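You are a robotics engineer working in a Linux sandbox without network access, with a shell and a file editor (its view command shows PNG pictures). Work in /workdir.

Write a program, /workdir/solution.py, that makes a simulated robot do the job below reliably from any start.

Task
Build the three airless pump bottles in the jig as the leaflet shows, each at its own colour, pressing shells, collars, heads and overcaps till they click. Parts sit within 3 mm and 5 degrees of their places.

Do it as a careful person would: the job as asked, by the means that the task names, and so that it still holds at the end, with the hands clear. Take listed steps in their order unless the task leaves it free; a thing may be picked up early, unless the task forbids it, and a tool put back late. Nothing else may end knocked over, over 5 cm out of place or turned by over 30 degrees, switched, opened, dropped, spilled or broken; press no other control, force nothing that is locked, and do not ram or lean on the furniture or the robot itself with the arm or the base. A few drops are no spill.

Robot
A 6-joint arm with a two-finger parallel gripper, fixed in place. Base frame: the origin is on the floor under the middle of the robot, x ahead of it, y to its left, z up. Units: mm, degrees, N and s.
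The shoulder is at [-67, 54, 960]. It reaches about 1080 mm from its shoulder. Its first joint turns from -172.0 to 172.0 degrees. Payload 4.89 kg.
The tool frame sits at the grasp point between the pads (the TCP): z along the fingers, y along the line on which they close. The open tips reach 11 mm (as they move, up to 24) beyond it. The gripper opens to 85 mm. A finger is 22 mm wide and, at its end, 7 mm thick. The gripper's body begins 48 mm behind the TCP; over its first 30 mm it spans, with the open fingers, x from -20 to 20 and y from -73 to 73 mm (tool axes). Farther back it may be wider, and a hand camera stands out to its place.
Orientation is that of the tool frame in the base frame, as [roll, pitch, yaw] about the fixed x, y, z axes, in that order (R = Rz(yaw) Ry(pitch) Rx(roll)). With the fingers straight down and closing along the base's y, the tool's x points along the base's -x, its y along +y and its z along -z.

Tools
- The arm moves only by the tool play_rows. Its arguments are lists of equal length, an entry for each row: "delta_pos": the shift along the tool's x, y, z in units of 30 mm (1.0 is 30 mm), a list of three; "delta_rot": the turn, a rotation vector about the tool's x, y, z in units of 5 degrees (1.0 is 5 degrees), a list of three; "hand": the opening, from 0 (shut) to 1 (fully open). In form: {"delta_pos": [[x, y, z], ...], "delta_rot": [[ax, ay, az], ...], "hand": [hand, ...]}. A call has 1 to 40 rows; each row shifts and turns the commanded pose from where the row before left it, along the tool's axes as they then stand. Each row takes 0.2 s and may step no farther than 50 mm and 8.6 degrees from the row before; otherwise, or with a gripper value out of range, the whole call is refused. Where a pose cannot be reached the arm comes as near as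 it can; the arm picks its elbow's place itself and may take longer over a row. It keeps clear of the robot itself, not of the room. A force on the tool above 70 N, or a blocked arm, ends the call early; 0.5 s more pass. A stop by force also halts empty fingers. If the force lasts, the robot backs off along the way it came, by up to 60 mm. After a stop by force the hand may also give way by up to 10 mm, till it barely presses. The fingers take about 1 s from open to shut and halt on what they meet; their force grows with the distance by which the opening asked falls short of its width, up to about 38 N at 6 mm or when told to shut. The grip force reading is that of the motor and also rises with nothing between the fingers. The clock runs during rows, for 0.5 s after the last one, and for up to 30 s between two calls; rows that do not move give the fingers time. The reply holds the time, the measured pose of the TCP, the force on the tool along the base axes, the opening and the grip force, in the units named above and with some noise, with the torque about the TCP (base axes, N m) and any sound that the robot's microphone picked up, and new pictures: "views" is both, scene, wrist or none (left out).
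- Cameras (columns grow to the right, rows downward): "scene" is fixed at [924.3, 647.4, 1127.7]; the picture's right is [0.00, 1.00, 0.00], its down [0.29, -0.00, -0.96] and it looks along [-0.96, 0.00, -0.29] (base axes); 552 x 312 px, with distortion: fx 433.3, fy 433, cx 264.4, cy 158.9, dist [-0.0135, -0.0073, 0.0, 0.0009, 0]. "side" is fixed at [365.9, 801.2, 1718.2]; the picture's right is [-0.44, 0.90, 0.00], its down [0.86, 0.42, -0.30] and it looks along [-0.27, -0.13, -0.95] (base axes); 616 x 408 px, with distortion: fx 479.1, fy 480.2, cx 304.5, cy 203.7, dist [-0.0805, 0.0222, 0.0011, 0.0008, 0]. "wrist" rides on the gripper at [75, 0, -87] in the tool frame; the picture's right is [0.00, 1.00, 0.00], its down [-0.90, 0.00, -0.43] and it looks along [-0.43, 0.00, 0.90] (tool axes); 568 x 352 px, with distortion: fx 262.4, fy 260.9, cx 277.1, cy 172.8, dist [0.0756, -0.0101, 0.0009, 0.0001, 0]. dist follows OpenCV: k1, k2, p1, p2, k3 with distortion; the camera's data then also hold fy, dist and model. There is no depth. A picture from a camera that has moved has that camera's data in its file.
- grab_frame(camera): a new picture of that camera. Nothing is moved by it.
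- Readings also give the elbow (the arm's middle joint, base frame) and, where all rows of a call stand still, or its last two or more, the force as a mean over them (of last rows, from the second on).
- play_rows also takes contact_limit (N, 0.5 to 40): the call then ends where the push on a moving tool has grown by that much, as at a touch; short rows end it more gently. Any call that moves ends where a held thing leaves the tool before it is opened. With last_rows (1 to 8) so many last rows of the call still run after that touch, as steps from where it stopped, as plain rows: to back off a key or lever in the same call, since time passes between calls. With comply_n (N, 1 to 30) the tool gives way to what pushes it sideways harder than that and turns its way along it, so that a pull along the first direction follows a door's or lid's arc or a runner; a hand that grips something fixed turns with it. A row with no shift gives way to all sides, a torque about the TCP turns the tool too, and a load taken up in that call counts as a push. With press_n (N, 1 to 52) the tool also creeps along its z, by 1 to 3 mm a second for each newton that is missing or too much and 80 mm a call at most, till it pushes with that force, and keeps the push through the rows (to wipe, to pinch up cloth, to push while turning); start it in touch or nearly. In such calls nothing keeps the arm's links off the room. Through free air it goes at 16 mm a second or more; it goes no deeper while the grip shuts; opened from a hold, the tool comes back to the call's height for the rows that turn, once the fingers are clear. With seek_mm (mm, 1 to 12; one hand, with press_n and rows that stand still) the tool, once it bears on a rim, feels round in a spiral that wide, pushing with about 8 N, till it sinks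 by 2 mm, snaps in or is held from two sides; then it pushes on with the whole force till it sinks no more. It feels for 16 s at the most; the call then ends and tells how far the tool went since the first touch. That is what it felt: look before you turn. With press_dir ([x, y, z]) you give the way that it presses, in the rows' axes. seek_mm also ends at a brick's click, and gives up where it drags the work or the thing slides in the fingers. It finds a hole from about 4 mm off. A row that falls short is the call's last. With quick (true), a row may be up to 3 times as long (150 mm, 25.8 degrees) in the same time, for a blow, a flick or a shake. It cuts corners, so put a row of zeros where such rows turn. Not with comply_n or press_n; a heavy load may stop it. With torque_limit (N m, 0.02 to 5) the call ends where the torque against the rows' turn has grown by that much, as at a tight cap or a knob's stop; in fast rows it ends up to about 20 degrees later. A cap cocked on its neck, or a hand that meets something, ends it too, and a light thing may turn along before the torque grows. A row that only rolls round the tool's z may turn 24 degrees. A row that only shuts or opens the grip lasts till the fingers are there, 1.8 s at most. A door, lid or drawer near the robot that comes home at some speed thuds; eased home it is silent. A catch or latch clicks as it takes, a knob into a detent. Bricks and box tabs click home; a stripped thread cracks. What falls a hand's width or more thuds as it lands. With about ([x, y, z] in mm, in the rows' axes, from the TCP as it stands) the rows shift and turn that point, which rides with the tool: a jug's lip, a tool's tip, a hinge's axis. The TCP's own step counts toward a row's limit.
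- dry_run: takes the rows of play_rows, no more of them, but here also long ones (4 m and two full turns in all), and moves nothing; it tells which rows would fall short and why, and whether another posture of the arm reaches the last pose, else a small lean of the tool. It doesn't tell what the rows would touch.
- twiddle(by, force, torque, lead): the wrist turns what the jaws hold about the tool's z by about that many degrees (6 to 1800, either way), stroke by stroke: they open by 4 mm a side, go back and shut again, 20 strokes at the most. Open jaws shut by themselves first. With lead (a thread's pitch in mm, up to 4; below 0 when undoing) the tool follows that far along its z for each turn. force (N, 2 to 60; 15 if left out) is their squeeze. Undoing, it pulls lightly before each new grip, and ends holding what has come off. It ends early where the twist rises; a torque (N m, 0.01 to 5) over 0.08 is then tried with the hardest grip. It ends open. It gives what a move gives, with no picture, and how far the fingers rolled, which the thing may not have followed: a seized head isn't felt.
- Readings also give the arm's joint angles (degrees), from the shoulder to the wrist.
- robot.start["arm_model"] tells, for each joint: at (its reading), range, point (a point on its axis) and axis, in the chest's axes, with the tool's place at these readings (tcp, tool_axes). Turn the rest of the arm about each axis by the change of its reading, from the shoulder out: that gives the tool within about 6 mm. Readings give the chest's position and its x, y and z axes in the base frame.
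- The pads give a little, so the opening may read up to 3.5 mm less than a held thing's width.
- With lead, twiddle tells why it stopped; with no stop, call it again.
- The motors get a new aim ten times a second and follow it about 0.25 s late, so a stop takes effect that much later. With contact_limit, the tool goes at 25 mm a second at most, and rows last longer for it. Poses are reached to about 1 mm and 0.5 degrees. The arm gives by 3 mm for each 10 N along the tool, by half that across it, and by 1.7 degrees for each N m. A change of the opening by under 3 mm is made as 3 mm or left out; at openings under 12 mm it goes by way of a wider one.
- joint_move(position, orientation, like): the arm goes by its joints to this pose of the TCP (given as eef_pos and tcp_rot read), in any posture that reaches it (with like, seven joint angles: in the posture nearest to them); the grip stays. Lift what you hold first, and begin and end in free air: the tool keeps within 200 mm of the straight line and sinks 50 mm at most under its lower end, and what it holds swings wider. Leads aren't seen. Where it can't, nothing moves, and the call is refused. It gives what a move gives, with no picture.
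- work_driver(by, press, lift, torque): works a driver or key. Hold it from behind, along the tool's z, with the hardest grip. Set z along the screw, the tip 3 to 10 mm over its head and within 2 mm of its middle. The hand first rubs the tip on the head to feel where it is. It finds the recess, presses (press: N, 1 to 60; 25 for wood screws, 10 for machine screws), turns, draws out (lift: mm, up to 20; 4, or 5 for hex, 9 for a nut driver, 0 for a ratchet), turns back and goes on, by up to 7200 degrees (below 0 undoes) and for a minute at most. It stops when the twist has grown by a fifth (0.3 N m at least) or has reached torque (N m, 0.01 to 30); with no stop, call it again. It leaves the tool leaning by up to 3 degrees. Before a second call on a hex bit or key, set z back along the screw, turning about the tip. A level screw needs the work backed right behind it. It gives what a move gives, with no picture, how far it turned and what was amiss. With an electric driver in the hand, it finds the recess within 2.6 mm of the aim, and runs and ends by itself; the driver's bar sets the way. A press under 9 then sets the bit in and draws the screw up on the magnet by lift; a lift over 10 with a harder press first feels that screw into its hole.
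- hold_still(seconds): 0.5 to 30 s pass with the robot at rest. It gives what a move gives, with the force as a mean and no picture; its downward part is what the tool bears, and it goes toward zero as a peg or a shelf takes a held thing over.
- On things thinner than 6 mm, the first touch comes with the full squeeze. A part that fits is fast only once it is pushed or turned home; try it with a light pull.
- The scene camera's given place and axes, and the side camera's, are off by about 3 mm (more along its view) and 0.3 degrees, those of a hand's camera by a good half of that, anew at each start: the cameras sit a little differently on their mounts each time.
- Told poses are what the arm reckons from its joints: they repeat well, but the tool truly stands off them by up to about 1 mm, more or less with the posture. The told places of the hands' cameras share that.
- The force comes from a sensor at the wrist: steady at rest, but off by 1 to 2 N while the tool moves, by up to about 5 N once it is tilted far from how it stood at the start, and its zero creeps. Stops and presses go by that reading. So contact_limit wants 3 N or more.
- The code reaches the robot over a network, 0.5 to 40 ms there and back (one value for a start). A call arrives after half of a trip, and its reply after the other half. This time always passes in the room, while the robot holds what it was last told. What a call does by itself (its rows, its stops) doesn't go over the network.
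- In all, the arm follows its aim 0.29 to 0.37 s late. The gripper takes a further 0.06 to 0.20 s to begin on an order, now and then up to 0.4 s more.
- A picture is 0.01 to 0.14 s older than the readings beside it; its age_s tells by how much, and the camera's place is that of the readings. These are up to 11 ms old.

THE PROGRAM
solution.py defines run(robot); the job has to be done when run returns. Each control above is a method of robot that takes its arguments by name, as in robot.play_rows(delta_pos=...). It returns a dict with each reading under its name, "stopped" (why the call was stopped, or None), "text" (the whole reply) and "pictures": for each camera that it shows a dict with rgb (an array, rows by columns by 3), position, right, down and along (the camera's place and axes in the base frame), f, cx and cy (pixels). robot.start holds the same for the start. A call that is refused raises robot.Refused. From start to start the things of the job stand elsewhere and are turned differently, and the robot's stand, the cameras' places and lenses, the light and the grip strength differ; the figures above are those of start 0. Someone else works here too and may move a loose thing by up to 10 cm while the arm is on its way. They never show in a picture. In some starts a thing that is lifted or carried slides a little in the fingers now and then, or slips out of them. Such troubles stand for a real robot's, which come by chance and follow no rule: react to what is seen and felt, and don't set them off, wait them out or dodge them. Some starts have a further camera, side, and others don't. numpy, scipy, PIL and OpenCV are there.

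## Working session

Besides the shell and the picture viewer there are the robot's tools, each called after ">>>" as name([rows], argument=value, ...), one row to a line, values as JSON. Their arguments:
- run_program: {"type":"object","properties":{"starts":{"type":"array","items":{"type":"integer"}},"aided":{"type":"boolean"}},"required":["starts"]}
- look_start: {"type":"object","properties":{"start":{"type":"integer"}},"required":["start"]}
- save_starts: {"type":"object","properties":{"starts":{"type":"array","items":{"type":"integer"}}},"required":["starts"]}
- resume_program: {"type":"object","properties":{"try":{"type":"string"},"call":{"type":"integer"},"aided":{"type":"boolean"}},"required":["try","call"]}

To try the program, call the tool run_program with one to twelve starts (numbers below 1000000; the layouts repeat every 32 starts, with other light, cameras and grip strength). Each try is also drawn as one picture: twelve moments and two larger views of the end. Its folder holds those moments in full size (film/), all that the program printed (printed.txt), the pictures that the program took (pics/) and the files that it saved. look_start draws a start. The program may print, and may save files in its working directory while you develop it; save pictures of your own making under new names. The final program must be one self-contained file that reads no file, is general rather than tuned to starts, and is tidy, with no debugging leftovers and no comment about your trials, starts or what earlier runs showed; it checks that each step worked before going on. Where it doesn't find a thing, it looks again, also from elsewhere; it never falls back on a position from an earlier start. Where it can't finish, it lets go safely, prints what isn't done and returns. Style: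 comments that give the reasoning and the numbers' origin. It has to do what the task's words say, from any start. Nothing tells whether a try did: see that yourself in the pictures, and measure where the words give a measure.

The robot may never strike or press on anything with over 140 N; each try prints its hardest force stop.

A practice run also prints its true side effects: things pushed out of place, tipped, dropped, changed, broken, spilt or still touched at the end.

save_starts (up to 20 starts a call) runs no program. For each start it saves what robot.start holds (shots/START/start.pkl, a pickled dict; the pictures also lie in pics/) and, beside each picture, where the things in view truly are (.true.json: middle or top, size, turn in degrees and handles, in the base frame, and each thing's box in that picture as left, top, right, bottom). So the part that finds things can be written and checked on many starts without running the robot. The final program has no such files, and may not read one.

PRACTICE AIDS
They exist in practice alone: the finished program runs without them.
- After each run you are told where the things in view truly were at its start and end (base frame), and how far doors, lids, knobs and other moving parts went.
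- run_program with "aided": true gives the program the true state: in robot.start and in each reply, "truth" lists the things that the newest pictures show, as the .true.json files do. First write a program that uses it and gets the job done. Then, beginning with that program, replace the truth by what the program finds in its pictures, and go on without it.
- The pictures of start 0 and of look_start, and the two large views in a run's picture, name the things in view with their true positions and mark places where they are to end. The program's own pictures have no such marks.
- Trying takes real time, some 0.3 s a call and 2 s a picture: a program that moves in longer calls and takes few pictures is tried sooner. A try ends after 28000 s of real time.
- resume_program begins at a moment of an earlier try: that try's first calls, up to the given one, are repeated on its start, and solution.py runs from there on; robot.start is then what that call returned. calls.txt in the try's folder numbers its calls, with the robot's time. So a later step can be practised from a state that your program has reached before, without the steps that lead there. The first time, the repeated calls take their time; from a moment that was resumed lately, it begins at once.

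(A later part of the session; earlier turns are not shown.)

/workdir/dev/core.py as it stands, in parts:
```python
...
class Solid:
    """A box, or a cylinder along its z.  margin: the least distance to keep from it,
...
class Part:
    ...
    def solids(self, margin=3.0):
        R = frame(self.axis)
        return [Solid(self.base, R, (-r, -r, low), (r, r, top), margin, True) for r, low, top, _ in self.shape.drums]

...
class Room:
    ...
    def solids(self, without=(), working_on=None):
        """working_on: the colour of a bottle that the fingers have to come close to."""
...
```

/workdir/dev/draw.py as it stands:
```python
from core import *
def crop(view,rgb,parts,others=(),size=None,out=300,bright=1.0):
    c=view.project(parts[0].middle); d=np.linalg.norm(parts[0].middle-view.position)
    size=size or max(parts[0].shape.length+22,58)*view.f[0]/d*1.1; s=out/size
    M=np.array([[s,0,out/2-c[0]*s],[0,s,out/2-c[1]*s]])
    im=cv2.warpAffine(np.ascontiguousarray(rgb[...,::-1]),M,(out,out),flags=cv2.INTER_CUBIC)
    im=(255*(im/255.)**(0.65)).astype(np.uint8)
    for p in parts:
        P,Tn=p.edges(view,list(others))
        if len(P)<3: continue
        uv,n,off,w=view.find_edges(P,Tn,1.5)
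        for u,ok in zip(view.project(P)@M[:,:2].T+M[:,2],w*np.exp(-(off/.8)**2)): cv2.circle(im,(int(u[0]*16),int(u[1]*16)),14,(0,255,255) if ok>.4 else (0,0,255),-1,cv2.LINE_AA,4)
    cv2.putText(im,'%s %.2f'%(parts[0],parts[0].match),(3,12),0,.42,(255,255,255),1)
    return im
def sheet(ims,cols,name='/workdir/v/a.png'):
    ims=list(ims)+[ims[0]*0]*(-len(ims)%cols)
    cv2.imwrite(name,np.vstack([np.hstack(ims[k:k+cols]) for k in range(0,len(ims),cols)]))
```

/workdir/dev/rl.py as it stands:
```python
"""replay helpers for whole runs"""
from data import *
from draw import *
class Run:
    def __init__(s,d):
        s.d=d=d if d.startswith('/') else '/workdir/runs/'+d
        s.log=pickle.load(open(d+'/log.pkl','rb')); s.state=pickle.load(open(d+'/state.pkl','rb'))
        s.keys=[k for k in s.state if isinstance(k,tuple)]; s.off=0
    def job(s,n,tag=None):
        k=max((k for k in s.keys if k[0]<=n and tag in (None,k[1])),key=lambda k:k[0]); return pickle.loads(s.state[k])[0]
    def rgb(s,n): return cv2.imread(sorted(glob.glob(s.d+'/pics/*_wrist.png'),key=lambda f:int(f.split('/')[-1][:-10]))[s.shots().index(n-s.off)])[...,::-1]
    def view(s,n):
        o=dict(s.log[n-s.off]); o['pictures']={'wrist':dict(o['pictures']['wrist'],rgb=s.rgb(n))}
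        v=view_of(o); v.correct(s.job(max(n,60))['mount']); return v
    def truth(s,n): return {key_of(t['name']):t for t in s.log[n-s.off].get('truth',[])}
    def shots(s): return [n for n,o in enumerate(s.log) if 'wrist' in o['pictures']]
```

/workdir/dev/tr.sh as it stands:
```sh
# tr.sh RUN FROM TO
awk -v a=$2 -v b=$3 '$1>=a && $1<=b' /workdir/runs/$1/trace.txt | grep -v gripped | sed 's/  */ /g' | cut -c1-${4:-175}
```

>>> run_program(starts=[70,74,76,77,78,79,81,82], aided=true)

```text
start 70: the program ran to its end; ended at 1616 s after 1040 calls; force stops 0; side effects: none; picture: runs/019_start70/film.png
truly, at the start (base frame, mm): pink bottle foot middle [516.0, 615.0, 759.0], turned 1.0 degrees; short refill middle [676.0, 769.0, 776.0], turned -150.0 degrees; teal bottle foot middle [576.0, 539.0, 759.0], turned 133.0 degrees; medium refill middle [727.0, 706.0, 782.0], turned 26.0 degrees; purple bottle foot middle [378.0, 491.0, 759.0], turned 133.0 degrees; long refill middle [194.0, 606.0, 792.0], turned -162.0 degrees; pink outer shell middle [237.0, 695.0, 766.0], turned 4.0 degrees; pink pump collar middle [669.0, 518.0, 767.0], turned 0.0 degrees; pink pump head middle [611.0, 612.0, 756.0], turned 178.0 degrees; pink overcap middle [365.0, 594.0, 763.0], turned 0.0 degrees; teal outer shell middle [390.0, 673.0, 766.0], turned -164.0 degrees; teal pump collar middle [421.0, 597.0, 767.0], turned 112.0 degrees; teal pump head middle [512.0, 569.0, 756.0], turned -105.0 degrees; teal overcap middle [755.0, 591.0, 763.0], turned -83.0 degrees; purple outer shell middle [322.0, 754.0, 766.0], turned -31.0 degrees; purple pump collar middle [697.0, 595.0, 767.0], turned 104.0 degrees
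truly, at the end (base frame, mm): pink bottle foot middle [476.0, 703.0, 771.0], turned -14.0 degrees; short refill middle [475.0, 703.0, 810.0], turned -171.0 degrees; teal bottle foot middle [556.0, 702.0, 771.0], turned 168.0 degrees; medium refill middle [556.0, 703.0, 816.0], turned 93.0 degrees; purple bottle foot middle [635.0, 702.0, 771.0], turned -170.0 degrees; long refill middle [635.0, 702.0, 826.0], turned -60.0 degrees; pink outer shell middle [476.0, 703.0, 802.0], turned -161.0 degrees; pink pump collar middle [476.0, 703.0, 839.0], turned 15.0 degrees; pink pump head middle [476.0, 703.0, 860.0], turned 2.0 degrees; pink overcap middle [476.0, 703.0, 858.0], turned -30.0 degrees; teal outer shell middle [556.0, 702.0, 808.0], turned -50.0 degrees; teal pump collar middle [556.0, 702.0, 851.0], turned 27.0 degrees; teal pump head middle [556.0, 702.0, 872.0], turned 1.0 degrees; teal overcap middle [556.0, 702.0, 870.0], turned -67.0 degrees; purple outer shell middle [635.0, 702.0, 818.0], turned -90.0 degrees; purple pump collar middle [657.0, 506.0, 764.0], turned -175.0 degrees
175 294s the pink shell is not where it was
279 452s the purple shell stands -8.2 mm off its seat
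378 623s the teal refill stands -5.7 mm off its seat
653 975s the purple collar slipped out
674 1022s the purple collar is not where it was
698 1085s the purple collar is not where it was
747 1181s the purple collar is not where it was
768 1229s the purple collar is not where it was
789 1273s the purple collar is not where it was
810 1318s the purple collar is not where it was
Not done: the purple bottle lacks its collar and what follows (the purple collar is not where it was)

start 74: the program ran to its end; ended at 1133 s after 847 calls; force stops 0; side effects: none; picture: runs/019_start74/film.png
truly, at the start (base frame, mm): pink bottle foot middle [225.0, 663.0, 759.0], turned -74.0 degrees; short refill middle [256.0, 952.0, 776.0], turned -166.0 degrees; teal bottle foot middle [320.0, 844.0, 759.0], turned -120.0 degrees; medium refill middle [193.0, 945.0, 782.0], turned -130.0 degrees; purple bottle foot middle [176.0, 579.0, 759.0], turned 0.0 degrees; long refill middle [-168.0, 646.0, 792.0], turned 176.0 degrees; pink outer shell middle [-95.0, 603.0, 766.0], turned -110.0 degrees; pink pump collar middle [348.0, 774.0, 767.0], turned 37.0 degrees; pink pump head middle [200.0, 730.0, 756.0], turned 149.0 degrees; pink overcap middle [72.0, 561.0, 763.0], turned -94.0 degrees; teal outer shell middle [-4.0, 661.0, 780.0], turned 45.0 degrees; teal pump collar middle [73.0, 651.0, 767.0], turned 3.0 degrees; teal pump head middle [158.0, 715.0, 756.0], turned 45.0 degrees; teal overcap middle [278.0, 890.0, 763.0], turned 162.0 degrees; purple outer shell middle [-57.0, 715.0, 790.0], turned 45.0 degrees; purple pump collar middle [265.0, 822.0, 767.0], turned 45.0 degrees
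truly, at the end (base frame, mm): pink bottle foot middle [52.0, 763.0, 771.0], turned -78.0 degrees; short refill middle [52.0, 763.0, 810.0], turned -107.0 degrees; teal bottle foot middle [108.0, 819.0, 771.0], turned -135.0 degrees; medium refill middle [109.0, 819.0, 816.0], turned -70.0 degrees; purple bottle foot middle [165.0, 875.0, 771.0], turned 44.0 degrees; long refill middle [165.0, 875.0, 826.0], turned 145.0 degrees; pink outer shell middle [52.0, 763.0, 802.0], turned -15.0 degrees; pink pump collar middle [52.0, 763.0, 839.0], turned 52.0 degrees; pink pump head middle [52.0, 763.0, 860.0], turned 47.0 degrees; pink overcap middle [52.0, 763.0, 858.0], turned -124.0 degrees; teal outer shell middle [108.0, 819.0, 808.0], turned 15.0 degrees; teal pump collar middle [108.0, 819.0, 851.0], turned -42.0 degrees; teal pump head middle [108.0, 819.0, 872.0], turned 45.0 degrees; teal overcap middle [108.0, 819.0, 870.0], turned -139.0 degrees; purple outer shell middle [165.0, 875.0, 818.0], turned 0.0 degrees; purple pump collar middle [165.0, 875.0, 871.0], turned 30.0 degrees
149 257s the pink shell lies otherwise than planned
All three bottles are built.

start 76: the program ran to its end; ended at 1193 s after 860 calls; force stops 0; side effects: none; picture: runs/019_start76/film.png
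truly, at the start (base frame, mm): pink bottle foot middle [-7.0, 816.0, 759.0], turned 134.0 degrees; short refill middle [207.0, 902.0, 776.0], turned -2.0 degrees; teal bottle foot middle [223.0, 718.0, 759.0], turned 42.0 degrees; medium refill middle [191.0, 983.0, 782.0], turned -49.0 degrees; purple bottle foot middle [72.0, 487.0, 759.0], turned 131.0 degrees; long refill middle [-113.0, 464.0, 792.0], turned -29.0 degrees; pink outer shell middle [-152.0, 541.0, 766.0], turned 176.0 degrees; pink pump collar middle [321.0, 757.0, 767.0], turned -82.0 degrees; pink pump head middle [146.0, 723.0, 756.0], turned -65.0 degrees; pink overcap middle [15.0, 572.0, 763.0], turned 45.0 degrees; teal outer shell middle [-9.0, 641.0, 766.0], turned -115.0 degrees; teal pump collar middle [92.0, 607.0, 767.0], turned 91.0 degrees; teal pump head middle [164.0, 669.0, 756.0], turned -74.0 degrees; teal overcap middle [283.0, 841.0, 763.0], turned 45.0 degrees; purple outer shell middle [-61.0, 684.0, 766.0], turned 99.0 degrees; purple pump collar middle [194.0, 775.0, 767.0], turned 20.0 degrees
truly, at the end (base frame, mm): pink bottle foot middle [17.0, 727.0, 771.0], turned 147.0 degrees; short refill middle [17.0, 728.0, 810.0], turned 43.0 degrees; teal bottle foot middle [73.0, 784.0, 771.0], turned 58.0 degrees; medium refill middle [73.0, 784.0, 816.0], turned 28.0 degrees; purple bottle foot middle [130.0, 840.0, 771.0], turned 173.0 degrees; long refill middle [130.0, 840.0, 826.0], turned -90.0 degrees; pink outer shell middle [17.0, 727.0, 802.0], turned -14.0 degrees; pink pump collar middle [17.0, 727.0, 839.0], turned -96.0 degrees; pink pump head middle [17.0, 727.0, 860.0], turned 44.0 degrees; pink overcap middle [17.0, 727.0, 858.0], turned 30.0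 degrees; teal outer shell middle [73.0, 784.0, 808.0], turned -78.0 degrees; teal pump collar middle [73.0, 784.0, 851.0], turned 63.0 degrees; teal pump head middle [73.0, 784.0, 872.0], turned 45.0 degrees; teal overcap middle [73.0, 784.0, 870.0], turned 45.0 degrees; purple outer shell middle [130.0, 840.0, 818.0], turned -40.0 degrees; purple pump collar middle [130.0, 840.0, 871.0], turned 20.0 degrees
144 252s the pink shell is not where it was
All three bottles are built.

start 77: the program ran to its end; ended at 1145 s after 831 calls; force stops 0; side effects: none; picture: runs/019_start77/film.png
truly, at the start (base frame, mm): pink bottle foot middle [567.0, 318.0, 759.0], turned 0.0 degrees; short refill middle [639.0, 366.0, 776.0], turned -20.0 degrees; teal bottle foot middle [650.0, 296.0, 759.0], turned 91.0 degrees; medium refill middle [779.0, 530.0, 782.0], turned 21.0 degrees; purple bottle foot middle [274.0, 320.0, 759.0], turned 29.0 degrees; long refill middle [311.0, 525.0, 792.0], turned 27.0 degrees; pink outer shell middle [339.0, 470.0, 774.0], turned 0.0 degrees; pink pump collar middle [719.0, 318.0, 767.0], turned 0.0 degrees; pink pump head middle [626.0, 415.0, 756.0], turned 125.0 degrees; pink overcap middle [389.0, 377.0, 763.0], turned 132.0 degrees; teal outer shell middle [436.0, 474.0, 766.0], turned 117.0 degrees; teal pump collar middle [463.0, 384.0, 767.0], turned 116.0 degrees; teal pump head middle [552.0, 392.0, 756.0], turned 100.0 degrees; teal overcap middle [818.0, 416.0, 763.0], turned -21.0 degrees; purple outer shell middle [398.0, 566.0, 766.0], turned -135.0 degrees; purple pump collar middle [719.0, 394.0, 767.0], turned 0.0 degrees
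truly, at the end (base frame, mm): pink bottle foot middle [526.0, 502.0, 771.0], turned 6.0 degrees; short refill middle [526.0, 502.0, 810.0], turned -49.0 degrees; teal bottle foot middle [606.0, 502.0, 771.0], turned 105.0 degrees; medium refill middle [606.0, 502.0, 816.0], turned 66.0 degrees; purple bottle foot middle [686.0, 502.0, 771.0], turned -45.0 degrees; long refill middle [686.0, 502.0, 826.0], turned -18.0 degrees; pink outer shell middle [526.0, 502.0, 802.0], turned -29.0 degrees; pink pump collar middle [526.0, 502.0, 839.0], turned 15.0 degrees; pink pump head middle [526.0, 502.0, 860.0], turned 1.0 degrees; pink overcap middle [526.0, 502.0, 858.0], turned 103.0 degrees; teal outer shell middle [606.0, 502.0, 808.0], turned -67.0 degrees; teal pump collar middle [606.0, 502.0, 851.0], turned 86.0 degrees; teal pump head middle [606.0, 502.0, 872.0], turned 1.0 degrees; teal overcap middle [606.0, 502.0, 870.0], turned -66.0 degrees; purple outer shell middle [686.0, 502.0, 818.0], turned -62.0 degrees; purple pump collar middle [686.0, 502.0, 871.0], turned 0.0 degrees
218 331s the teal shell is not where it was
All three bottles are built.

start 78: the program ran to its end; ended at 1210 s after 902 calls; force stops 0; side effects: none; picture: runs/019_start78/film.png
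truly, at the start (base frame, mm): pink bottle foot middle [662.0, 616.0, 759.0], turned -95.0 degrees; short refill middle [588.0, 716.0, 776.0], turned 66.0 degrees; teal bottle foot middle [530.0, 447.0, 759.0], turned 124.0 degrees; medium refill middle [462.0, 722.0, 782.0], turned 21.0 degrees; purple bottle foot middle [338.0, 452.0, 759.0], turned 142.0 degrees; long refill middle [176.0, 669.0, 792.0], turned -53.0 degrees; pink outer shell middle [153.0, 594.0, 766.0], turned -160.0 degrees; pink pump collar middle [602.0, 450.0, 767.0], turned 164.0 degrees; pink pump head middle [523.0, 571.0, 756.0], turned -15.0 degrees; pink overcap middle [295.0, 541.0, 763.0], turned -15.0 degrees; teal outer shell middle [283.0, 604.0, 766.0], turned 27.0 degrees; teal pump collar middle [369.0, 564.0, 767.0], turned 83.0 degrees; teal pump head middle [476.0, 569.0, 756.0], turned -80.0 degrees; teal overcap middle [717.0, 540.0, 763.0], turned 3.0 degrees; purple outer shell middle [315.0, 696.0, 790.0], turned 0.0 degrees; purple pump collar middle [577.0, 513.0, 767.0], turned -137.0 degrees
truly, at the end (base frame, mm): pink bottle foot middle [426.0, 652.0, 771.0], turned -140.0 degrees; short refill middle [426.0, 653.0, 810.0], turned 7.0 degrees; teal bottle foot middle [506.0, 652.0, 771.0], turned 162.0 degrees; medium refill middle [506.0, 653.0, 816.0], turned 12.0 degrees; purple bottle foot middle [586.0, 652.0, 771.0], turned 80.0 degrees; long refill middle [587.0, 652.0, 826.0], turned -131.0 degrees; pink outer shell middle [426.0, 652.0, 802.0], turned -151.0 degrees; pink pump collar middle [426.0, 652.0, 839.0], turned 165.0 degrees; pink pump head middle [426.0, 652.0, 860.0], turned 1.0 degrees; pink overcap middle [426.0, 652.0, 858.0],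 turned -45.0 degrees; teal outer shell middle [506.0, 652.0, 808.0], turned -48.0 degrees; teal pump collar middle [506.0, 652.0, 851.0], turned 59.0 degrees; teal pump head middle [506.0, 652.0, 872.0], turned 0.0 degrees; teal overcap middle [506.0, 652.0, 870.0], turned 18.0 degrees; purple outer shell middle [586.0, 652.0, 818.0], turned -34.0 degrees; purple pump collar middle [586.0, 652.0, 871.0], turned -170.0 degrees
81 162s the fingers missed the teal foot
All three bottles are built.

start 79: the program ran to its end; ended at 1383 s after 963 calls; force stops 0; side effects: none; picture: runs/019_start79/film.png
truly, at the start (base frame, mm): pink bottle foot middle [318.0, -617.0, 759.0], turned -90.0 degrees; short refill middle [582.0, -690.0, 776.0], turned -55.0 degrees; teal bottle foot middle [309.0, -695.0, 759.0], turned 111.0 degrees; medium refill middle [515.0, -803.0, 782.0], turned 18.0 degrees; purple bottle foot middle [282.0, -490.0, 759.0], turned -6.0 degrees; long refill middle [363.0, -392.0, 792.0], turned -47.0 degrees; pink outer shell middle [490.0, -334.0, 766.0], turned -154.0 degrees; pink pump collar middle [318.0, -769.0, 767.0], turned -90.0 degrees; pink pump head middle [368.0, -663.0, 756.0], turned -155.0 degrees; pink overcap middle [430.0, -434.0, 763.0], turned 135.0 degrees; teal outer shell middle [499.0, -413.0, 766.0], turned -67.0 degrees; teal pump collar middle [371.0, -519.0, 767.0], turned -100.0 degrees; teal pump head middle [394.0, -617.0, 756.0], turned -90.0 degrees; teal overcap middle [372.0, -848.0, 763.0], turned -48.0 degrees; purple outer shell middle [566.0, -429.0, 766.0], turned -68.0 degrees; purple pump collar middle [394.0, -769.0, 767.0], turned -90.0 degrees
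truly, at the end (base frame, mm): pink bottle foot middle [502.0, -576.0, 771.0], turned -77.0 degrees; short refill middle [502.0, -577.0, 810.0], turned -86.0 degrees; teal bottle foot middle [502.0, -656.0, 771.0], turned 119.0 degrees; medium refill middle [502.0, -656.0, 816.0], turned 74.0 degrees; purple bottle foot middle [502.0, -735.0, 771.0], turned -69.0 degrees; long refill middle [502.0, -735.0, 826.0], turned -107.0 degrees; pink outer shell middle [502.0, -576.0, 802.0], turned 31.0 degrees; pink pump collar middle [502.0, -576.0, 839.0], turned -106.0 degrees; pink pump head middle [502.0, -576.0, 860.0], turned -93.0 degrees; pink overcap middle [502.0, -576.0, 858.0], turned 106.0 degrees; teal outer shell middle [502.0, -656.0, 808.0], turned 60.0 degrees; teal pump collar middle [502.0, -656.0, 851.0], turned -104.0 degrees; teal pump head middle [502.0, -656.0, 872.0], turned -90.0 degrees; teal overcap middle [502.0, -656.0, 870.0], turned 12.0 degrees; purple outer shell middle [502.0, -735.0, 818.0], turned -174.0 degrees; purple pump collar middle [502.0, -735.0, 871.0], turned -91.0 degrees
137 242s something has moved near the pink shell
240 413s the pink shell lies otherwise than planned
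641 942s the pink head's nozzle is not to be seen
785 1142s the pink head's nozzle is not to be seen
All three bottles are built.

start 81: the program ran to its end; ended at 1283 s after 924 calls; force stops 0; side effects: none; picture: runs/019_start81/film.png
truly, at the start (base frame, mm): pink bottle foot middle [465.0, 695.0, 759.0], turned -62.0 degrees; short refill middle [430.0, 598.0, 776.0], turned -160.0 degrees; teal bottle foot middle [232.0, 600.0, 759.0], turned -157.0 degrees; medium refill middle [267.0, 695.0, 782.0], turned 144.0 degrees; purple bottle foot middle [79.0, 672.0, 759.0], turned -91.0 degrees; long refill middle [131.0, 969.0, 792.0], turned -176.0 degrees; pink outer shell middle [82.0, 891.0, 766.0], turned 161.0 degrees; pink pump collar middle [274.0, 530.0, 767.0], turned -45.0 degrees; pink pump head middle [274.0, 637.0, 756.0], turned -45.0 degrees; pink overcap middle [99.0, 812.0, 763.0], turned 114.0 degrees; teal outer shell middle [166.0, 852.0, 780.0], turned -45.0 degrees; teal pump collar middle [156.0, 770.0, 767.0], turned -146.0 degrees; teal pump head middle [183.0, 667.0, 756.0], turned -114.0 degrees; teal overcap middle [381.0, 530.0, 763.0], turned -45.0 degrees; purple outer shell middle [206.0, 907.0, 766.0], turned -27.0 degrees; purple pump collar middle [327.0, 583.0, 767.0], turned -45.0 degrees
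truly, at the end (base frame, mm): pink bottle foot middle [267.0, 798.0, 771.0], turned -46.0 degrees; short refill middle [267.0, 798.0, 810.0], turned -130.0 degrees; teal bottle foot middle [324.0, 741.0, 771.0], turned 177.0 degrees; medium refill middle [324.0, 741.0, 816.0], turned 134.0 degrees; purple bottle foot middle [380.0, 685.0, 771.0], turned -121.0 degrees; long refill middle [380.0, 685.0, 826.0], turned 131.0 degrees; pink outer shell middle [267.0, 798.0, 802.0], turned -26.0 degrees; pink pump collar middle [267.0, 798.0, 839.0], turned -75.0 degrees; pink pump head middle [267.0, 798.0, 860.0], turned -45.0 degrees; pink overcap middle [267.0, 798.0, 858.0], turned 103.0 degrees; teal outer shell middle [324.0, 741.0, 808.0], turned -56.0 degrees; teal pump collar middle [324.0, 741.0, 851.0], turned -173.0 degrees; teal pump head middle [324.0, 741.0, 872.0], turned -46.0 degrees; teal overcap middle [324.0, 741.0, 870.0], turned -60.0 degrees; purple outer shell middle [380.0, 685.0, 818.0], turned 175.0 degrees; purple pump collar middle [380.0, 684.0, 871.0], turned -76.0 degrees
141 244s something has moved near the teal shell
711 1003s the purple head lies otherwise than planned
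All three bottles are built.

start 82: the program ran to its end; ended at 1293 s after 887 calls; force stops 0; side effects: none; picture: runs/019_start82/film.png
truly, at the start (base frame, mm): pink bottle foot middle [202.0, 646.0, 759.0], turned -153.0 degrees; short refill middle [73.0, 906.0, 776.0], turned 121.0 degrees; teal bottle foot middle [301.0, 750.0, 759.0], turned 8.0 degrees; medium refill middle [260.0, 975.0, 782.0], turned 121.0 degrees; purple bottle foot middle [77.0, 486.0, 759.0], turned 71.0 degrees; long refill middle [-95.0, 537.0, 792.0], turned -93.0 degrees; pink outer shell middle [-141.0, 577.0, 766.0], turned -23.0 degrees; pink pump collar middle [335.0, 803.0, 767.0], turned -155.0 degrees; pink pump head middle [197.0, 728.0, 756.0], turned 137.0 degrees; pink overcap middle [47.0, 584.0, 763.0], turned -136.0 degrees; teal outer shell middle [-89.0, 675.0, 766.0], turned 143.0 degrees; teal pump collar middle [100.0, 639.0, 767.0], turned 3.0 degrees; teal pump head middle [158.0, 715.0, 756.0], turned 45.0 degrees; teal overcap middle [345.0, 884.0, 763.0], turned 75.0 degrees; purple outer shell middle [-48.0, 743.0, 766.0], turned 113.0 degrees; purple pump collar middle [247.0, 831.0, 767.0], turned 79.0 degrees
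truly, at the end (base frame, mm): pink bottle foot middle [52.0, 762.0, 771.0], turned -152.0 degrees; short refill middle [52.0, 763.0, 810.0], turned -149.0 degrees; teal bottle foot middle [109.0, 819.0, 771.0], turned 37.0 degrees; medium refill middle [109.0, 819.0, 816.0], turned -165.0 degrees; purple bottle foot middle [165.0, 875.0, 771.0], turned 126.0 degrees; long refill middle [166.0, 875.0, 826.0], turned -120.0 degrees; pink outer shell middle [52.0, 762.0, 802.0], turned -95.0 degrees; pink pump collar middle [52.0, 762.0, 839.0], turned -155.0 degrees; pink pump head middle [52.0, 762.0, 860.0], turned 46.0 degrees; pink overcap middle [52.0, 762.0, 858.0], turned -151.0 degrees; teal outer shell middle [109.0, 819.0, 808.0], turned -37.0 degrees; teal pump collar middle [109.0, 819.0, 851.0], turned -43.0 degrees; teal pump head middle [109.0, 819.0, 872.0], turned 44.0 degrees; teal overcap middle [109.0, 819.0, 870.0], turned 180.0 degrees; purple outer shell middle [165.0, 875.0, 818.0], turned -36.0 degrees; purple pump collar middle [165.0, 875.0, 871.0], turned 79.0 degrees
143 252s the teal shell is not where it was
738 1087s stopped in row 8: the force on the tool changed by as much as was asked; the commanded pos
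All three bottles are built.
```

```bash
cd /workdir/dev; bash tr.sh 019_start70 255 280 150; bash tr.sh 019_start70 360 378 150;  bash tr.sh 019_start70 653 700 120| grep -v "== adv"; cat > t_e.py <<'E'
from rl import *
ims=[]
r=Run('019_start70'); key=('collar','purple')
for n in (674,698,747,768):
    v=r.view(n); j=r.job(n,'confirm'); room=j['room']; T=r.truth(n)
    p=room.loose[key]; print(n,p.at(19),p.axis,T.get(key))
    ims.append(crop(v,r.rgb(n),[p],room.solids([key])[1:],size=110,out=320))
sheet(ims,4)
E
python3 t_e.py
```

```text
 258 428.2 push 9.8:-0 5.6:0 3.9:5 3.4:10 3.2:15 [-0.7 0.1]
 263 433.3 confirm purple shell m 0.59 moved [-0.2 -0.3 0.5] tilt 1 stray 0 err [0.1 0.7 0.7] dtilt 1.3 
 263 433.3 press purple shell
 276 448.6 push 9.3:-0 6.3:0 5.8:6 5.7:10 5.4:14 5.3:17 4.8:22 -3.2:14 [ 2.7 -0.4]
 277 450.3 ! stopped in row 2: the held thing left the tool; the commanded pose is now the measured one
 279 452.1 TROUBLE the purple shell stands -8.2 mm off its seat
 361 603.1 ! heard: snap 
 362 603.9 push 7.8:-0 6.1:3 5.6:8 5.3:11 5.0:16 4.8:20 4.7:24 3.9:26* 3.9:30 [-0.3 -0.2]
 364 605.9 == advance refill ['teal', 'purple', 'pink']
 366 610.9 confirm teal refill m 0.35 moved [-0.1 0.3 0.6] tilt 1 stray 0 err [-172.1 -3.6 37.1] dtilt 1.3 
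 366 610.9 press teal refill
 376 621.1 push 11.0:-0 6.7:0 2.5:0 -0.7:0 [-0.6 -0.3]
 378 623.1 TROUBLE the teal refill stands -5.7 mm off its seat
 653 974.6 ! stopped in row 5: the held thing left the tool; the commanded pose is now the measured one
 653 974.6 TROUBLE the purple collar slipped out
 672 1008.0 survey 18 [('purple collar', 0.61)]
 674 1021.6 TROUBLE the purple collar is not where it was
 693 1056.4 survey 18 [('purple collar', 0.62)]
 695 1071.2 confirm purple collar m 0.60 moved [-0.1 0.5 1.2] tilt 142 stray 0 err [-0.3 0.9 2.2] dtilt 0.2 
 695 1071.2 grip lean 135 cost 2.4/2.1 open 52 [-15.6 0. 4.6]
 698 1085.0 TROUBLE the purple collar is not where it was
674 [740.7 543.8 764.7] [ 0.4  0.4 -0.8] {'name': 'purple pump collar', 'centre': [741.0, 543.0, 764.0], 'size': [36.0, 36.0, 38.0], 'yaw': -28.0, 'tilt': 142, 'foot_top_z': [735.0, 794.0]}
698 [740.7 543.9 766.2] [ 0.4  0.4 -0.8] {'name': 'purple pump collar', 'centre': [741.0, 543.0, 764.0], 'size': [36.0, 36.0, 38.0], 'yaw': -28.0, 'tilt': 142, 'foot_top_z': [735.0, 794.0]}
747 [655.1 522.6 766.2] [ 0.2 -1.   0. ] {'name': 'purple pump collar', 'centre': [660.0, 507.0, 764.0], 'size': [36.0, 36.0, 38.0], 'yaw': -175.0, 'tilt': 141, 'foot_top_z': [737.0, 791.0]}
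768 [665.9 513.2 766.1] [ 1.   0.2 -0. ] {'name': 'purple pump collar', 'centre': [660.0, 507.0, 764.0], 'size': [36.0, 36.0, 38.0], 'yaw': -175.0, 'tilt': 141, 'foot_top_z': [737.0, 791.0]}
```

View /workdir/v/a.png

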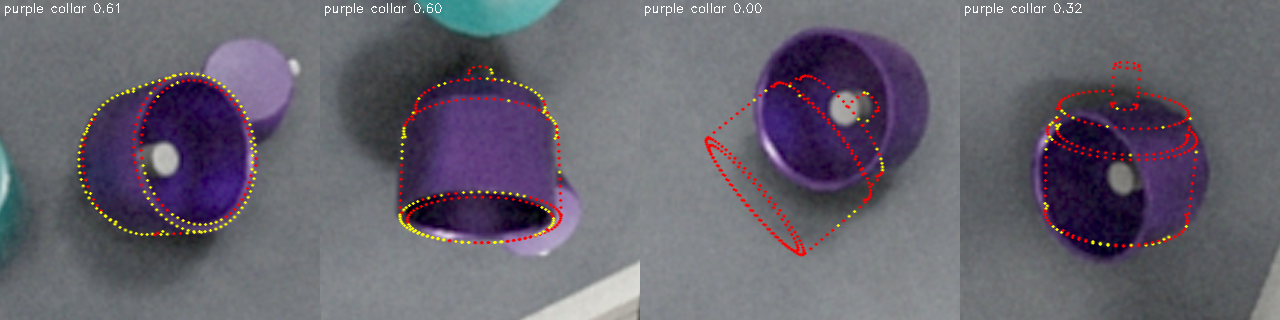

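```bash
cd /workdir/dev; bash tr.sh 019_start82 732 738 150; bash tr.sh 019_start79 605 641 150; bash tr.sh 019_start79 760 830 150 | grep "confirm pink h"; cat > t_e.py <<'E'
from rl import *
r=Run('019_start70')
for n in range(268,278): o=r.log[n]; print(n,o['eef_pos'],o['tcp_rot'],o['ft_force'],o['width'])
ims=[]
r=Run('019_start79'); key=('head','pink')
for n in [n for n in r.shots() if 630<n<=641][-4:]+[n for n in r.shots() if 775<n<=785][-4:]:
    v=r.view(n); j=r.job(n,'confirm'); room=j['room']; T=r.truth(n)
    p=room.loose[key]
    ims.append(crop(v,r.rgb(n),[p],[Solid(v.position,np.eye(3),(-9,-9,-9),(9,9,9),1)],size=80,out=260))
r=Run('019_start82'); n=[n for n in r.shots() if n<738][-1]
for k in range(n,740): o=r.log[k]; print(k,o['eef_pos'],o['tcp_rot'],o['ft_force'],o['ft_torque'],o['width'])
im=r.rgb(n)[...,::-1]; im=(255*(im/255.)**0.6).astype(np.uint8); ims.append(cv2.resize(im[:,108:460],(260,260)))
sheet(ims,5)
E
python3 t_e.py
```

```text
 732 1074.3 confirm purple head m 0.60 moved [-0.1 -0.1 0.6] tilt 0 stray 0 noz -0.6
 732 1074.3 == advance overcap ['pink', 'teal', 'purple']
 734 1079.5 confirm pink overcap m 0.78 moved [ 0. 0.3 -0.1] tilt 0 stray 0 err [ 0.4 -0.2 0.4] dtilt 0.0 
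 734 1079.5 grip lean 0 cost 0.0/0.1 open 52 [ 0. 0. 31.1]
 736 1083.8 confirm pink overcap m 0.77 moved [ 0.1 -0.1 0.1] tilt 0 stray 0 err [ 0.4 -0.2 0.4] dtilt 0.1 
 738 1086.9 ! stopped in row 8: the force on the tool changed by as much as was asked; the commanded pose now lies on the row's line, as far along as 
 738 1086.9 TROUBLE stopped in row 8: the force on the tool changed by as much as was asked; the commanded pose now lies on the row's line, as far alo
 605 891.1 held shift [ 0.1 0.3 -0.2] turn 0.3 m 0.72 err [0.8 0.6 1. ] dtilt 0.5 dnoz 1.9
 605 891.1 bottle shift [ 0.3 -0.1 0. ] off pocket [-0.5 -1.1 0. ] m 0.59
 615 900.6 push 9.3:-0 5.7:0 4.6:6 4.4:12 4.3:15 [0. 1.]
 620 906.4 confirm pink head m 0.66 moved [0.2 0.2 0.2] tilt 1 stray 0 err [1.1 0.5 0.8] dtilt 0.5 
 620 906.4 press pink head
 630 916.0 ! heard: snap 
 631 916.8 push 9.4:-0 5.9:0 5.4:7 5.2:11 4.8:17 4.7:21 3.6:24* 3.7:30 [-0.3 1.4]
 635 925.2 confirm pink head m 0.63 moved [-0.1 -0.1 1.8] tilt 12 stray 0 err [0. 0.5 1.7] dtilt 11.8 
 637 929.9 confirm pink head m 0.38 moved [ 0.2 -0.4 0. ] tilt 11 stray 0 err [0.2 0.1 1.8] dtilt 11.5 
 639 937.0 confirm pink head m 0.32 moved [-0.4 0.7 0.1] tilt 11 stray 0 err [-0.2 0.8 1.9] dtilt 11.3 
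 641 941.7 confirm pink head m 0.64 moved [ 1.5 -0.1 0.7] tilt 3 stray 0 err [1.3 0.7 2.6] dtilt 3.2 
 641 941.7 TROUBLE the pink head's nozzle is not to be seen
 767 1111.4 confirm pink head m 0.70 moved [ 0.2 -0.6 0.3] tilt 1 stray 0 err [0.5 0.3 0.4] dtilt 0.8 
 779 1125.6 confirm pink head m 0.60 moved [-0.2 0.3 2. ] tilt 12 stray 0 err [0.3 0.7 1.9] dtilt 11.8 
 781 1130.2 confirm pink head m 0.41 moved [-0.3 -0.7 0. ] tilt 12 stray 0 err [-0.1 -0.1 1.9] dtilt 11.6 
 783 1137.3 confirm pink head m 0.34 moved [-0.3 1.1 0.1] tilt 12 stray 0 err [-0.3 1. 2. ] dtilt 11.5 
 785 1142.1 confirm pink head m 0.62 moved [ 1.6 -0.2 0.6] tilt 3 stray 0 err [1.3 0.8 2.6] dtilt 3.4 
 821 1205.1 confirm pink head m 0.37 moved [0.1 0. 0.3] tilt 1 stray 0 err [0.6 0.7 0.3] dtilt 0.7 
268 [638.3, 705.1, 892.5] [179.9, 15.1, -135.0] [0.6, 0.0, -0.4] 23.6
269 [638.5, 705.4, 890.7] [179.9, 15.1, -135.0] [0.6, 0.4, -0.6] 23.6
270 [638.4, 705.4, 887.7] [179.9, 15.1, -135.0] [0.9, 0.4, -0.2] 23.6
271 [638.5, 705.4, 887.2] [179.9, 15.2, -135.0] [1.0, 0.4, 5.3] 23.6
272 [638.8, 705.5, 887.1] [179.9, 15.4, -135.0] [0.7, 0.2, 9.8] 23.6
273 [638.7, 705.3, 886.8] [-180.0, 15.5, -135.0] [0.9, 0.1, 13.9] 24.0
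274 [639.1, 705.5, 886.7] [-180.0, 15.5, -135.0] [0.7, 0.2, 16.7] 24.4
275 [638.8, 705.3, 886.2] [-180.0, 15.7, -135.0] [0.8, 0.1, 21.9] 24.4
276 [639.8, 705.4, 878.2] [-180.0, 15.7, -135.0] [3.3, -0.4, 13.2] 26.4
277 [638.9, 705.6, 883.0] [-179.9, 15.3, -134.9] [1.0, 0.4, 3.0] 23.6
736 [48.1, 583.2, 844.5] [-180.0, 0.0, -44.7] [-0.7, 1.0, 1.0] [-0.2, -0.11, 0.01] 52.0
737 [47.9, 583.7, 814.2] [-180.0, 0.0, -44.7] [-0.6, 0.5, 1.0] [-0.12, -0.11, 0.03] 52.0
738 [48.1, 583.3, 793.4] [-179.4, 0.1, -44.8] [-1.9, -0.4, 3.1] [-0.02, -0.27, 0.0] 52.0
739 [48.0, 582.8, 833.0] [179.9, 0.4, -44.8] [-0.7, 0.3, 0.2] [-0.08, -0.13, 0.0] 52.0
```

View /workdir/v/a.png

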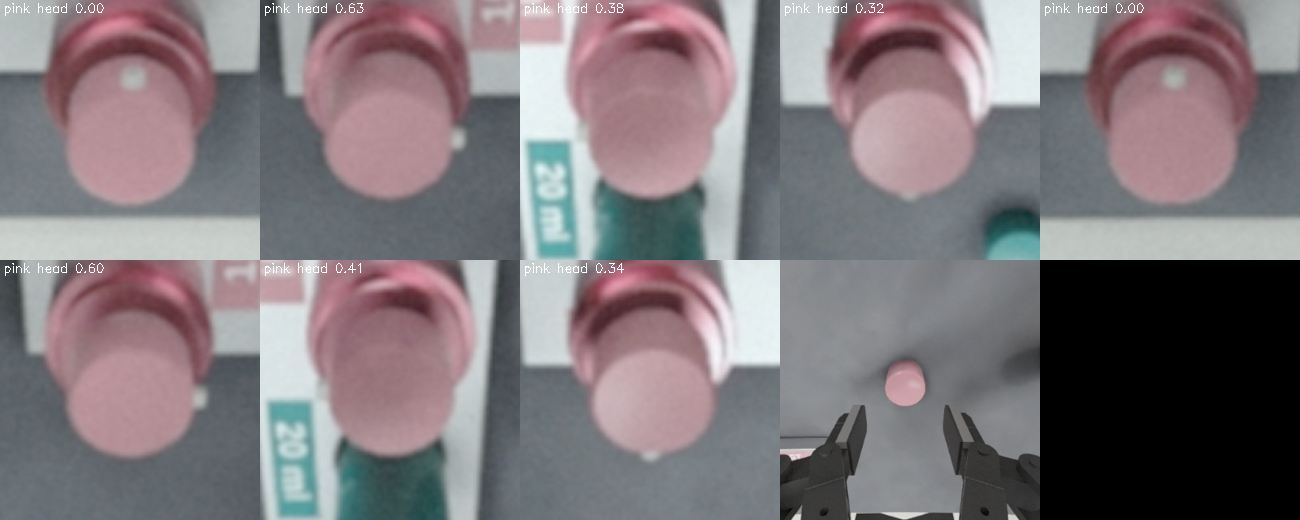

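```bash
cd /workdir; ls; wc -l src/*.py; cat dev/build.sh; cat dev/ed.py; cat dev/dbg.py
```

```text
dev
pics
runs
shots
solution.py
src
start0
v
  205 src/a_base.py
  245 src/b_view.py
  244 src/c_parts.py
  297 src/c_room.py
  189 src/d_arm.py
  184 src/e_grips.py
  538 src/f_job.py
 1902 total
#!/bin/bash
cd /workdir; cat src/[a-y]_*.py > dev/core.py
def sub(p,*pairs):
    p='/workdir/src/'+p; s=open(p).read()
    for a,b in pairs:
        assert a in s,(p,a)
        s=s.replace(a,b)
    open(p,'w').write(s)
def cut(p,a,b,new):
    p='/workdir/src/'+p; s=open(p).read(); i=s.index(a); j=s.index(b,i) if b else len(s)
    open(p,'w').write(s[:i]+new+s[j:])
"""dev wrapper: traces the job into trace.txt and logs replies"""
import sys,pickle,time,traceback
import numpy as np
import core
from core import *
from data import key_of
np.set_printoptions(precision=1,suppress=True,linewidth=200)
class Spy:
    def __init__(s,robot):
        s.r=robot; s.start=robot.start; s.Refused=robot.Refused; s.log=[]; s.T={}; s.t=0; s.n=0; s.note(robot.start)
    def note(s,o):
        s.t=o.get('time',s.t)
        if o.get('pictures'): s.T={key_of(t['name']):t for t in o.get('truth',[])}
        e={k:v for k,v in o.items() if k!='pictures'}
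        e['pictures']={k:{a:b for a,b in p.items() if a!='rgb'} for k,p in (o.get('pictures') or {}).items()}
        s.log.append(e)
    def play_rows(s,**k):
        o=s.r.play_rows(**k); s.n+=1; s.note(o)
        h=[l for l in o['text'].split('\n') if l.startswith('heard')]
        if h or o['stopped']: say('      !',*h,o['stopped'] or '')
        return o
    def __getattr__(s,n): return getattr(s.r,n)
S=None; F=None; STATE={}
def say(*a): print('%4d %6.1f'%(S.n,S.t),*a,file=F,flush=True)
def vs(part):
    t=S.T.get(part.key)
    if not t: return ''
    x=' dnoz %.1f'%wrap(azimuth_of(part.nozzle)-t['yaw']+90) if part.nozzle is not None and part.axis[2]>.9 else ''
    return 'err %s dtilt %.1f%s'%(part.at(part.shape.length/2)-t['centre'],angle(part.axis,UP)-t['tilt'],x)
def hook(cls,name,before=None,after=None):
    f=getattr(cls,name)
    def g(*a,**k):
        c=before(*a,**k) if before else None
        r=f(*a,**k)
        if after: after(c,r,*a,**k)
        return r
    setattr(cls,name,g)
def snap(job,tag):
    STATE[S.n,tag]=pickle.dumps(({k:v for k,v in job.__dict__.items() if k!='arm'}|{'held':job.arm.held},job.arm.aim,job.arm.opening,job.arm.clicked))
def install():
    oi=Trouble.__init__
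    def ti(self,*a):
        oi(self,*a); say('TROUBLE',*a); print('%d %.0fs'%(S.n,S.t),str(a[0])[:90])
    Trouble.__init__=ti
    hook(Job,'learn_table',after=lambda c,r,j,sh:say('table',j.room.jig.origin,'%.1f'%j.room.jig.yaw,np.round(j.mount,2),len(j.room.loose),'match',np.round(sorted(p.match for p in j.room.loose.values())[:3],2).tolist()))
    hook(Job,'feel_jig',after=lambda c,r,j:say('felt %.1f seen %.1f'%(r,j.room.jig.origin[2])))
    hook(Job,'survey',after=lambda c,r,j:say('survey',len(j.room.loose)+sum(j.done.values()),[(str(p),round(float(p.match),2)) for p in j.room.loose.values() if p.match<.45 or p.axis[2]<.99]))
    hook(Job,'advance',before=lambda j,k:(snap(j,'advance'),say('== advance',k[0][0],[c for _,c in k]))[0])
    hook(Job,'recover',before=lambda j,k:snap(j,'recover'))
    hook(Room,'stray_colour',after=lambda c,r,*a:STATE.__setitem__('stray',r))
    hook(Job,'confirm',before=lambda j,k,v:(snap(j,'confirm'),j.room.loose[k])[1],after=lambda c,r,j,k,v:say('  confirm',r,'m %.2f'%r.match,'moved',r.middle-c.middle,'tilt %.0f'%angle(r.axis,UP),'stray %.0f'%STATE['stray'],vs(r),'' if r.nozzle is None else 'noz %.1f'%wrap(azimuth_of(r.nozzle)-j.room.jig.yaw+90)))
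    def g(j,m,v): say('  grip lean %.0f cost %.1f/%.1f open %.0f'%(np.degrees(np.arctan2(m.held.axis[0],-m.held.axis[2])),m.pick.cost,m.put.cost,m.pick.opening),m.held.base)
    hook(Job,'grip',before=g,after=lambda c,r,j,m,v:say('  gripped w %.1f'%j.arm.width,'F',j.arm.force))
    hook(Job,'measure_held',before=lambda j,v:(snap(j,'held'),j.arm.held)[1],after=lambda c,r,j,v:say('  held shift',j.arm.held.middle-c.middle,'turn %.1f'%angle(j.arm.held.axis,c.axis),'m %.2f'%fit_edges(j.arm.held.carried(*j.arm.pose),[v],[],np.eye(3)*.01,np.eye(3)*.01,(1.5,)).match,vs(j.arm.held.carried(*j.arm.pose))))
    hook(Job,'measure_bottle',before=lambda j,c,v:j.room.bottles[c],after=lambda c,r,j,k,v:say('  bottle shift',j.room.bottles[k].base-c.base,'off pocket',j.room.bottles[k].base-j.room.jig.pocket(k),'m %.2f'%fit_edges(j.room.bottles[k],[v],j.room.solids([c.key])[1:]+(j.arm.held.carried(*j.arm.pose).solids() if j.arm.held else []),np.eye(3)*.01,np.eye(3)*.01,(1.5,)).match))
    op=Job.push
    def push(j,floor):
        rec=[]; z=j.arm.force.copy(); c=len(j.arm.clicked)
        try:
            for f,p in op(j,floor):
                rec.append('%.1f:%.0f%s'%(j.arm.p[2]-floor,f,'*'*(len(j.arm.clicked)-c))); c=len(j.arm.clicked); side=(j.arm.force-z)[:2]; yield f,p
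        finally: say('    push',' '.join(rec),side if rec else '')
    Job.push=push
    hook(Job,'press_home',before=lambda j,p:say('  press',p))
def start(robot):
    global S,F
    S=Spy(robot); F=open('trace.txt','w'); install(); return S
def dump():
    pickle.dump(S.log,open('log.pkl','wb')); pickle.dump(STATE,open('state.pkl','wb'))
def run(robot):
    s=start(robot)
    try: core.run(s)
    except Exception: print(traceback.format_exc()[-900:])
    finally: dump()
def resume(robot,folder,n,tag='advance'):
    s=start(robot); s.n=n; job=Job(s); d,aim,op,cl=pickle.loads(pickle.load(open(folder+'/state.pkl','rb'))[n,tag])
    job.arm.held=d.pop('held'); job.__dict__.update(d); job.arm.aim,job.arm.opening,job.arm.clicked=aim,op,cl if isinstance(cl,set) else set()
    return job
```

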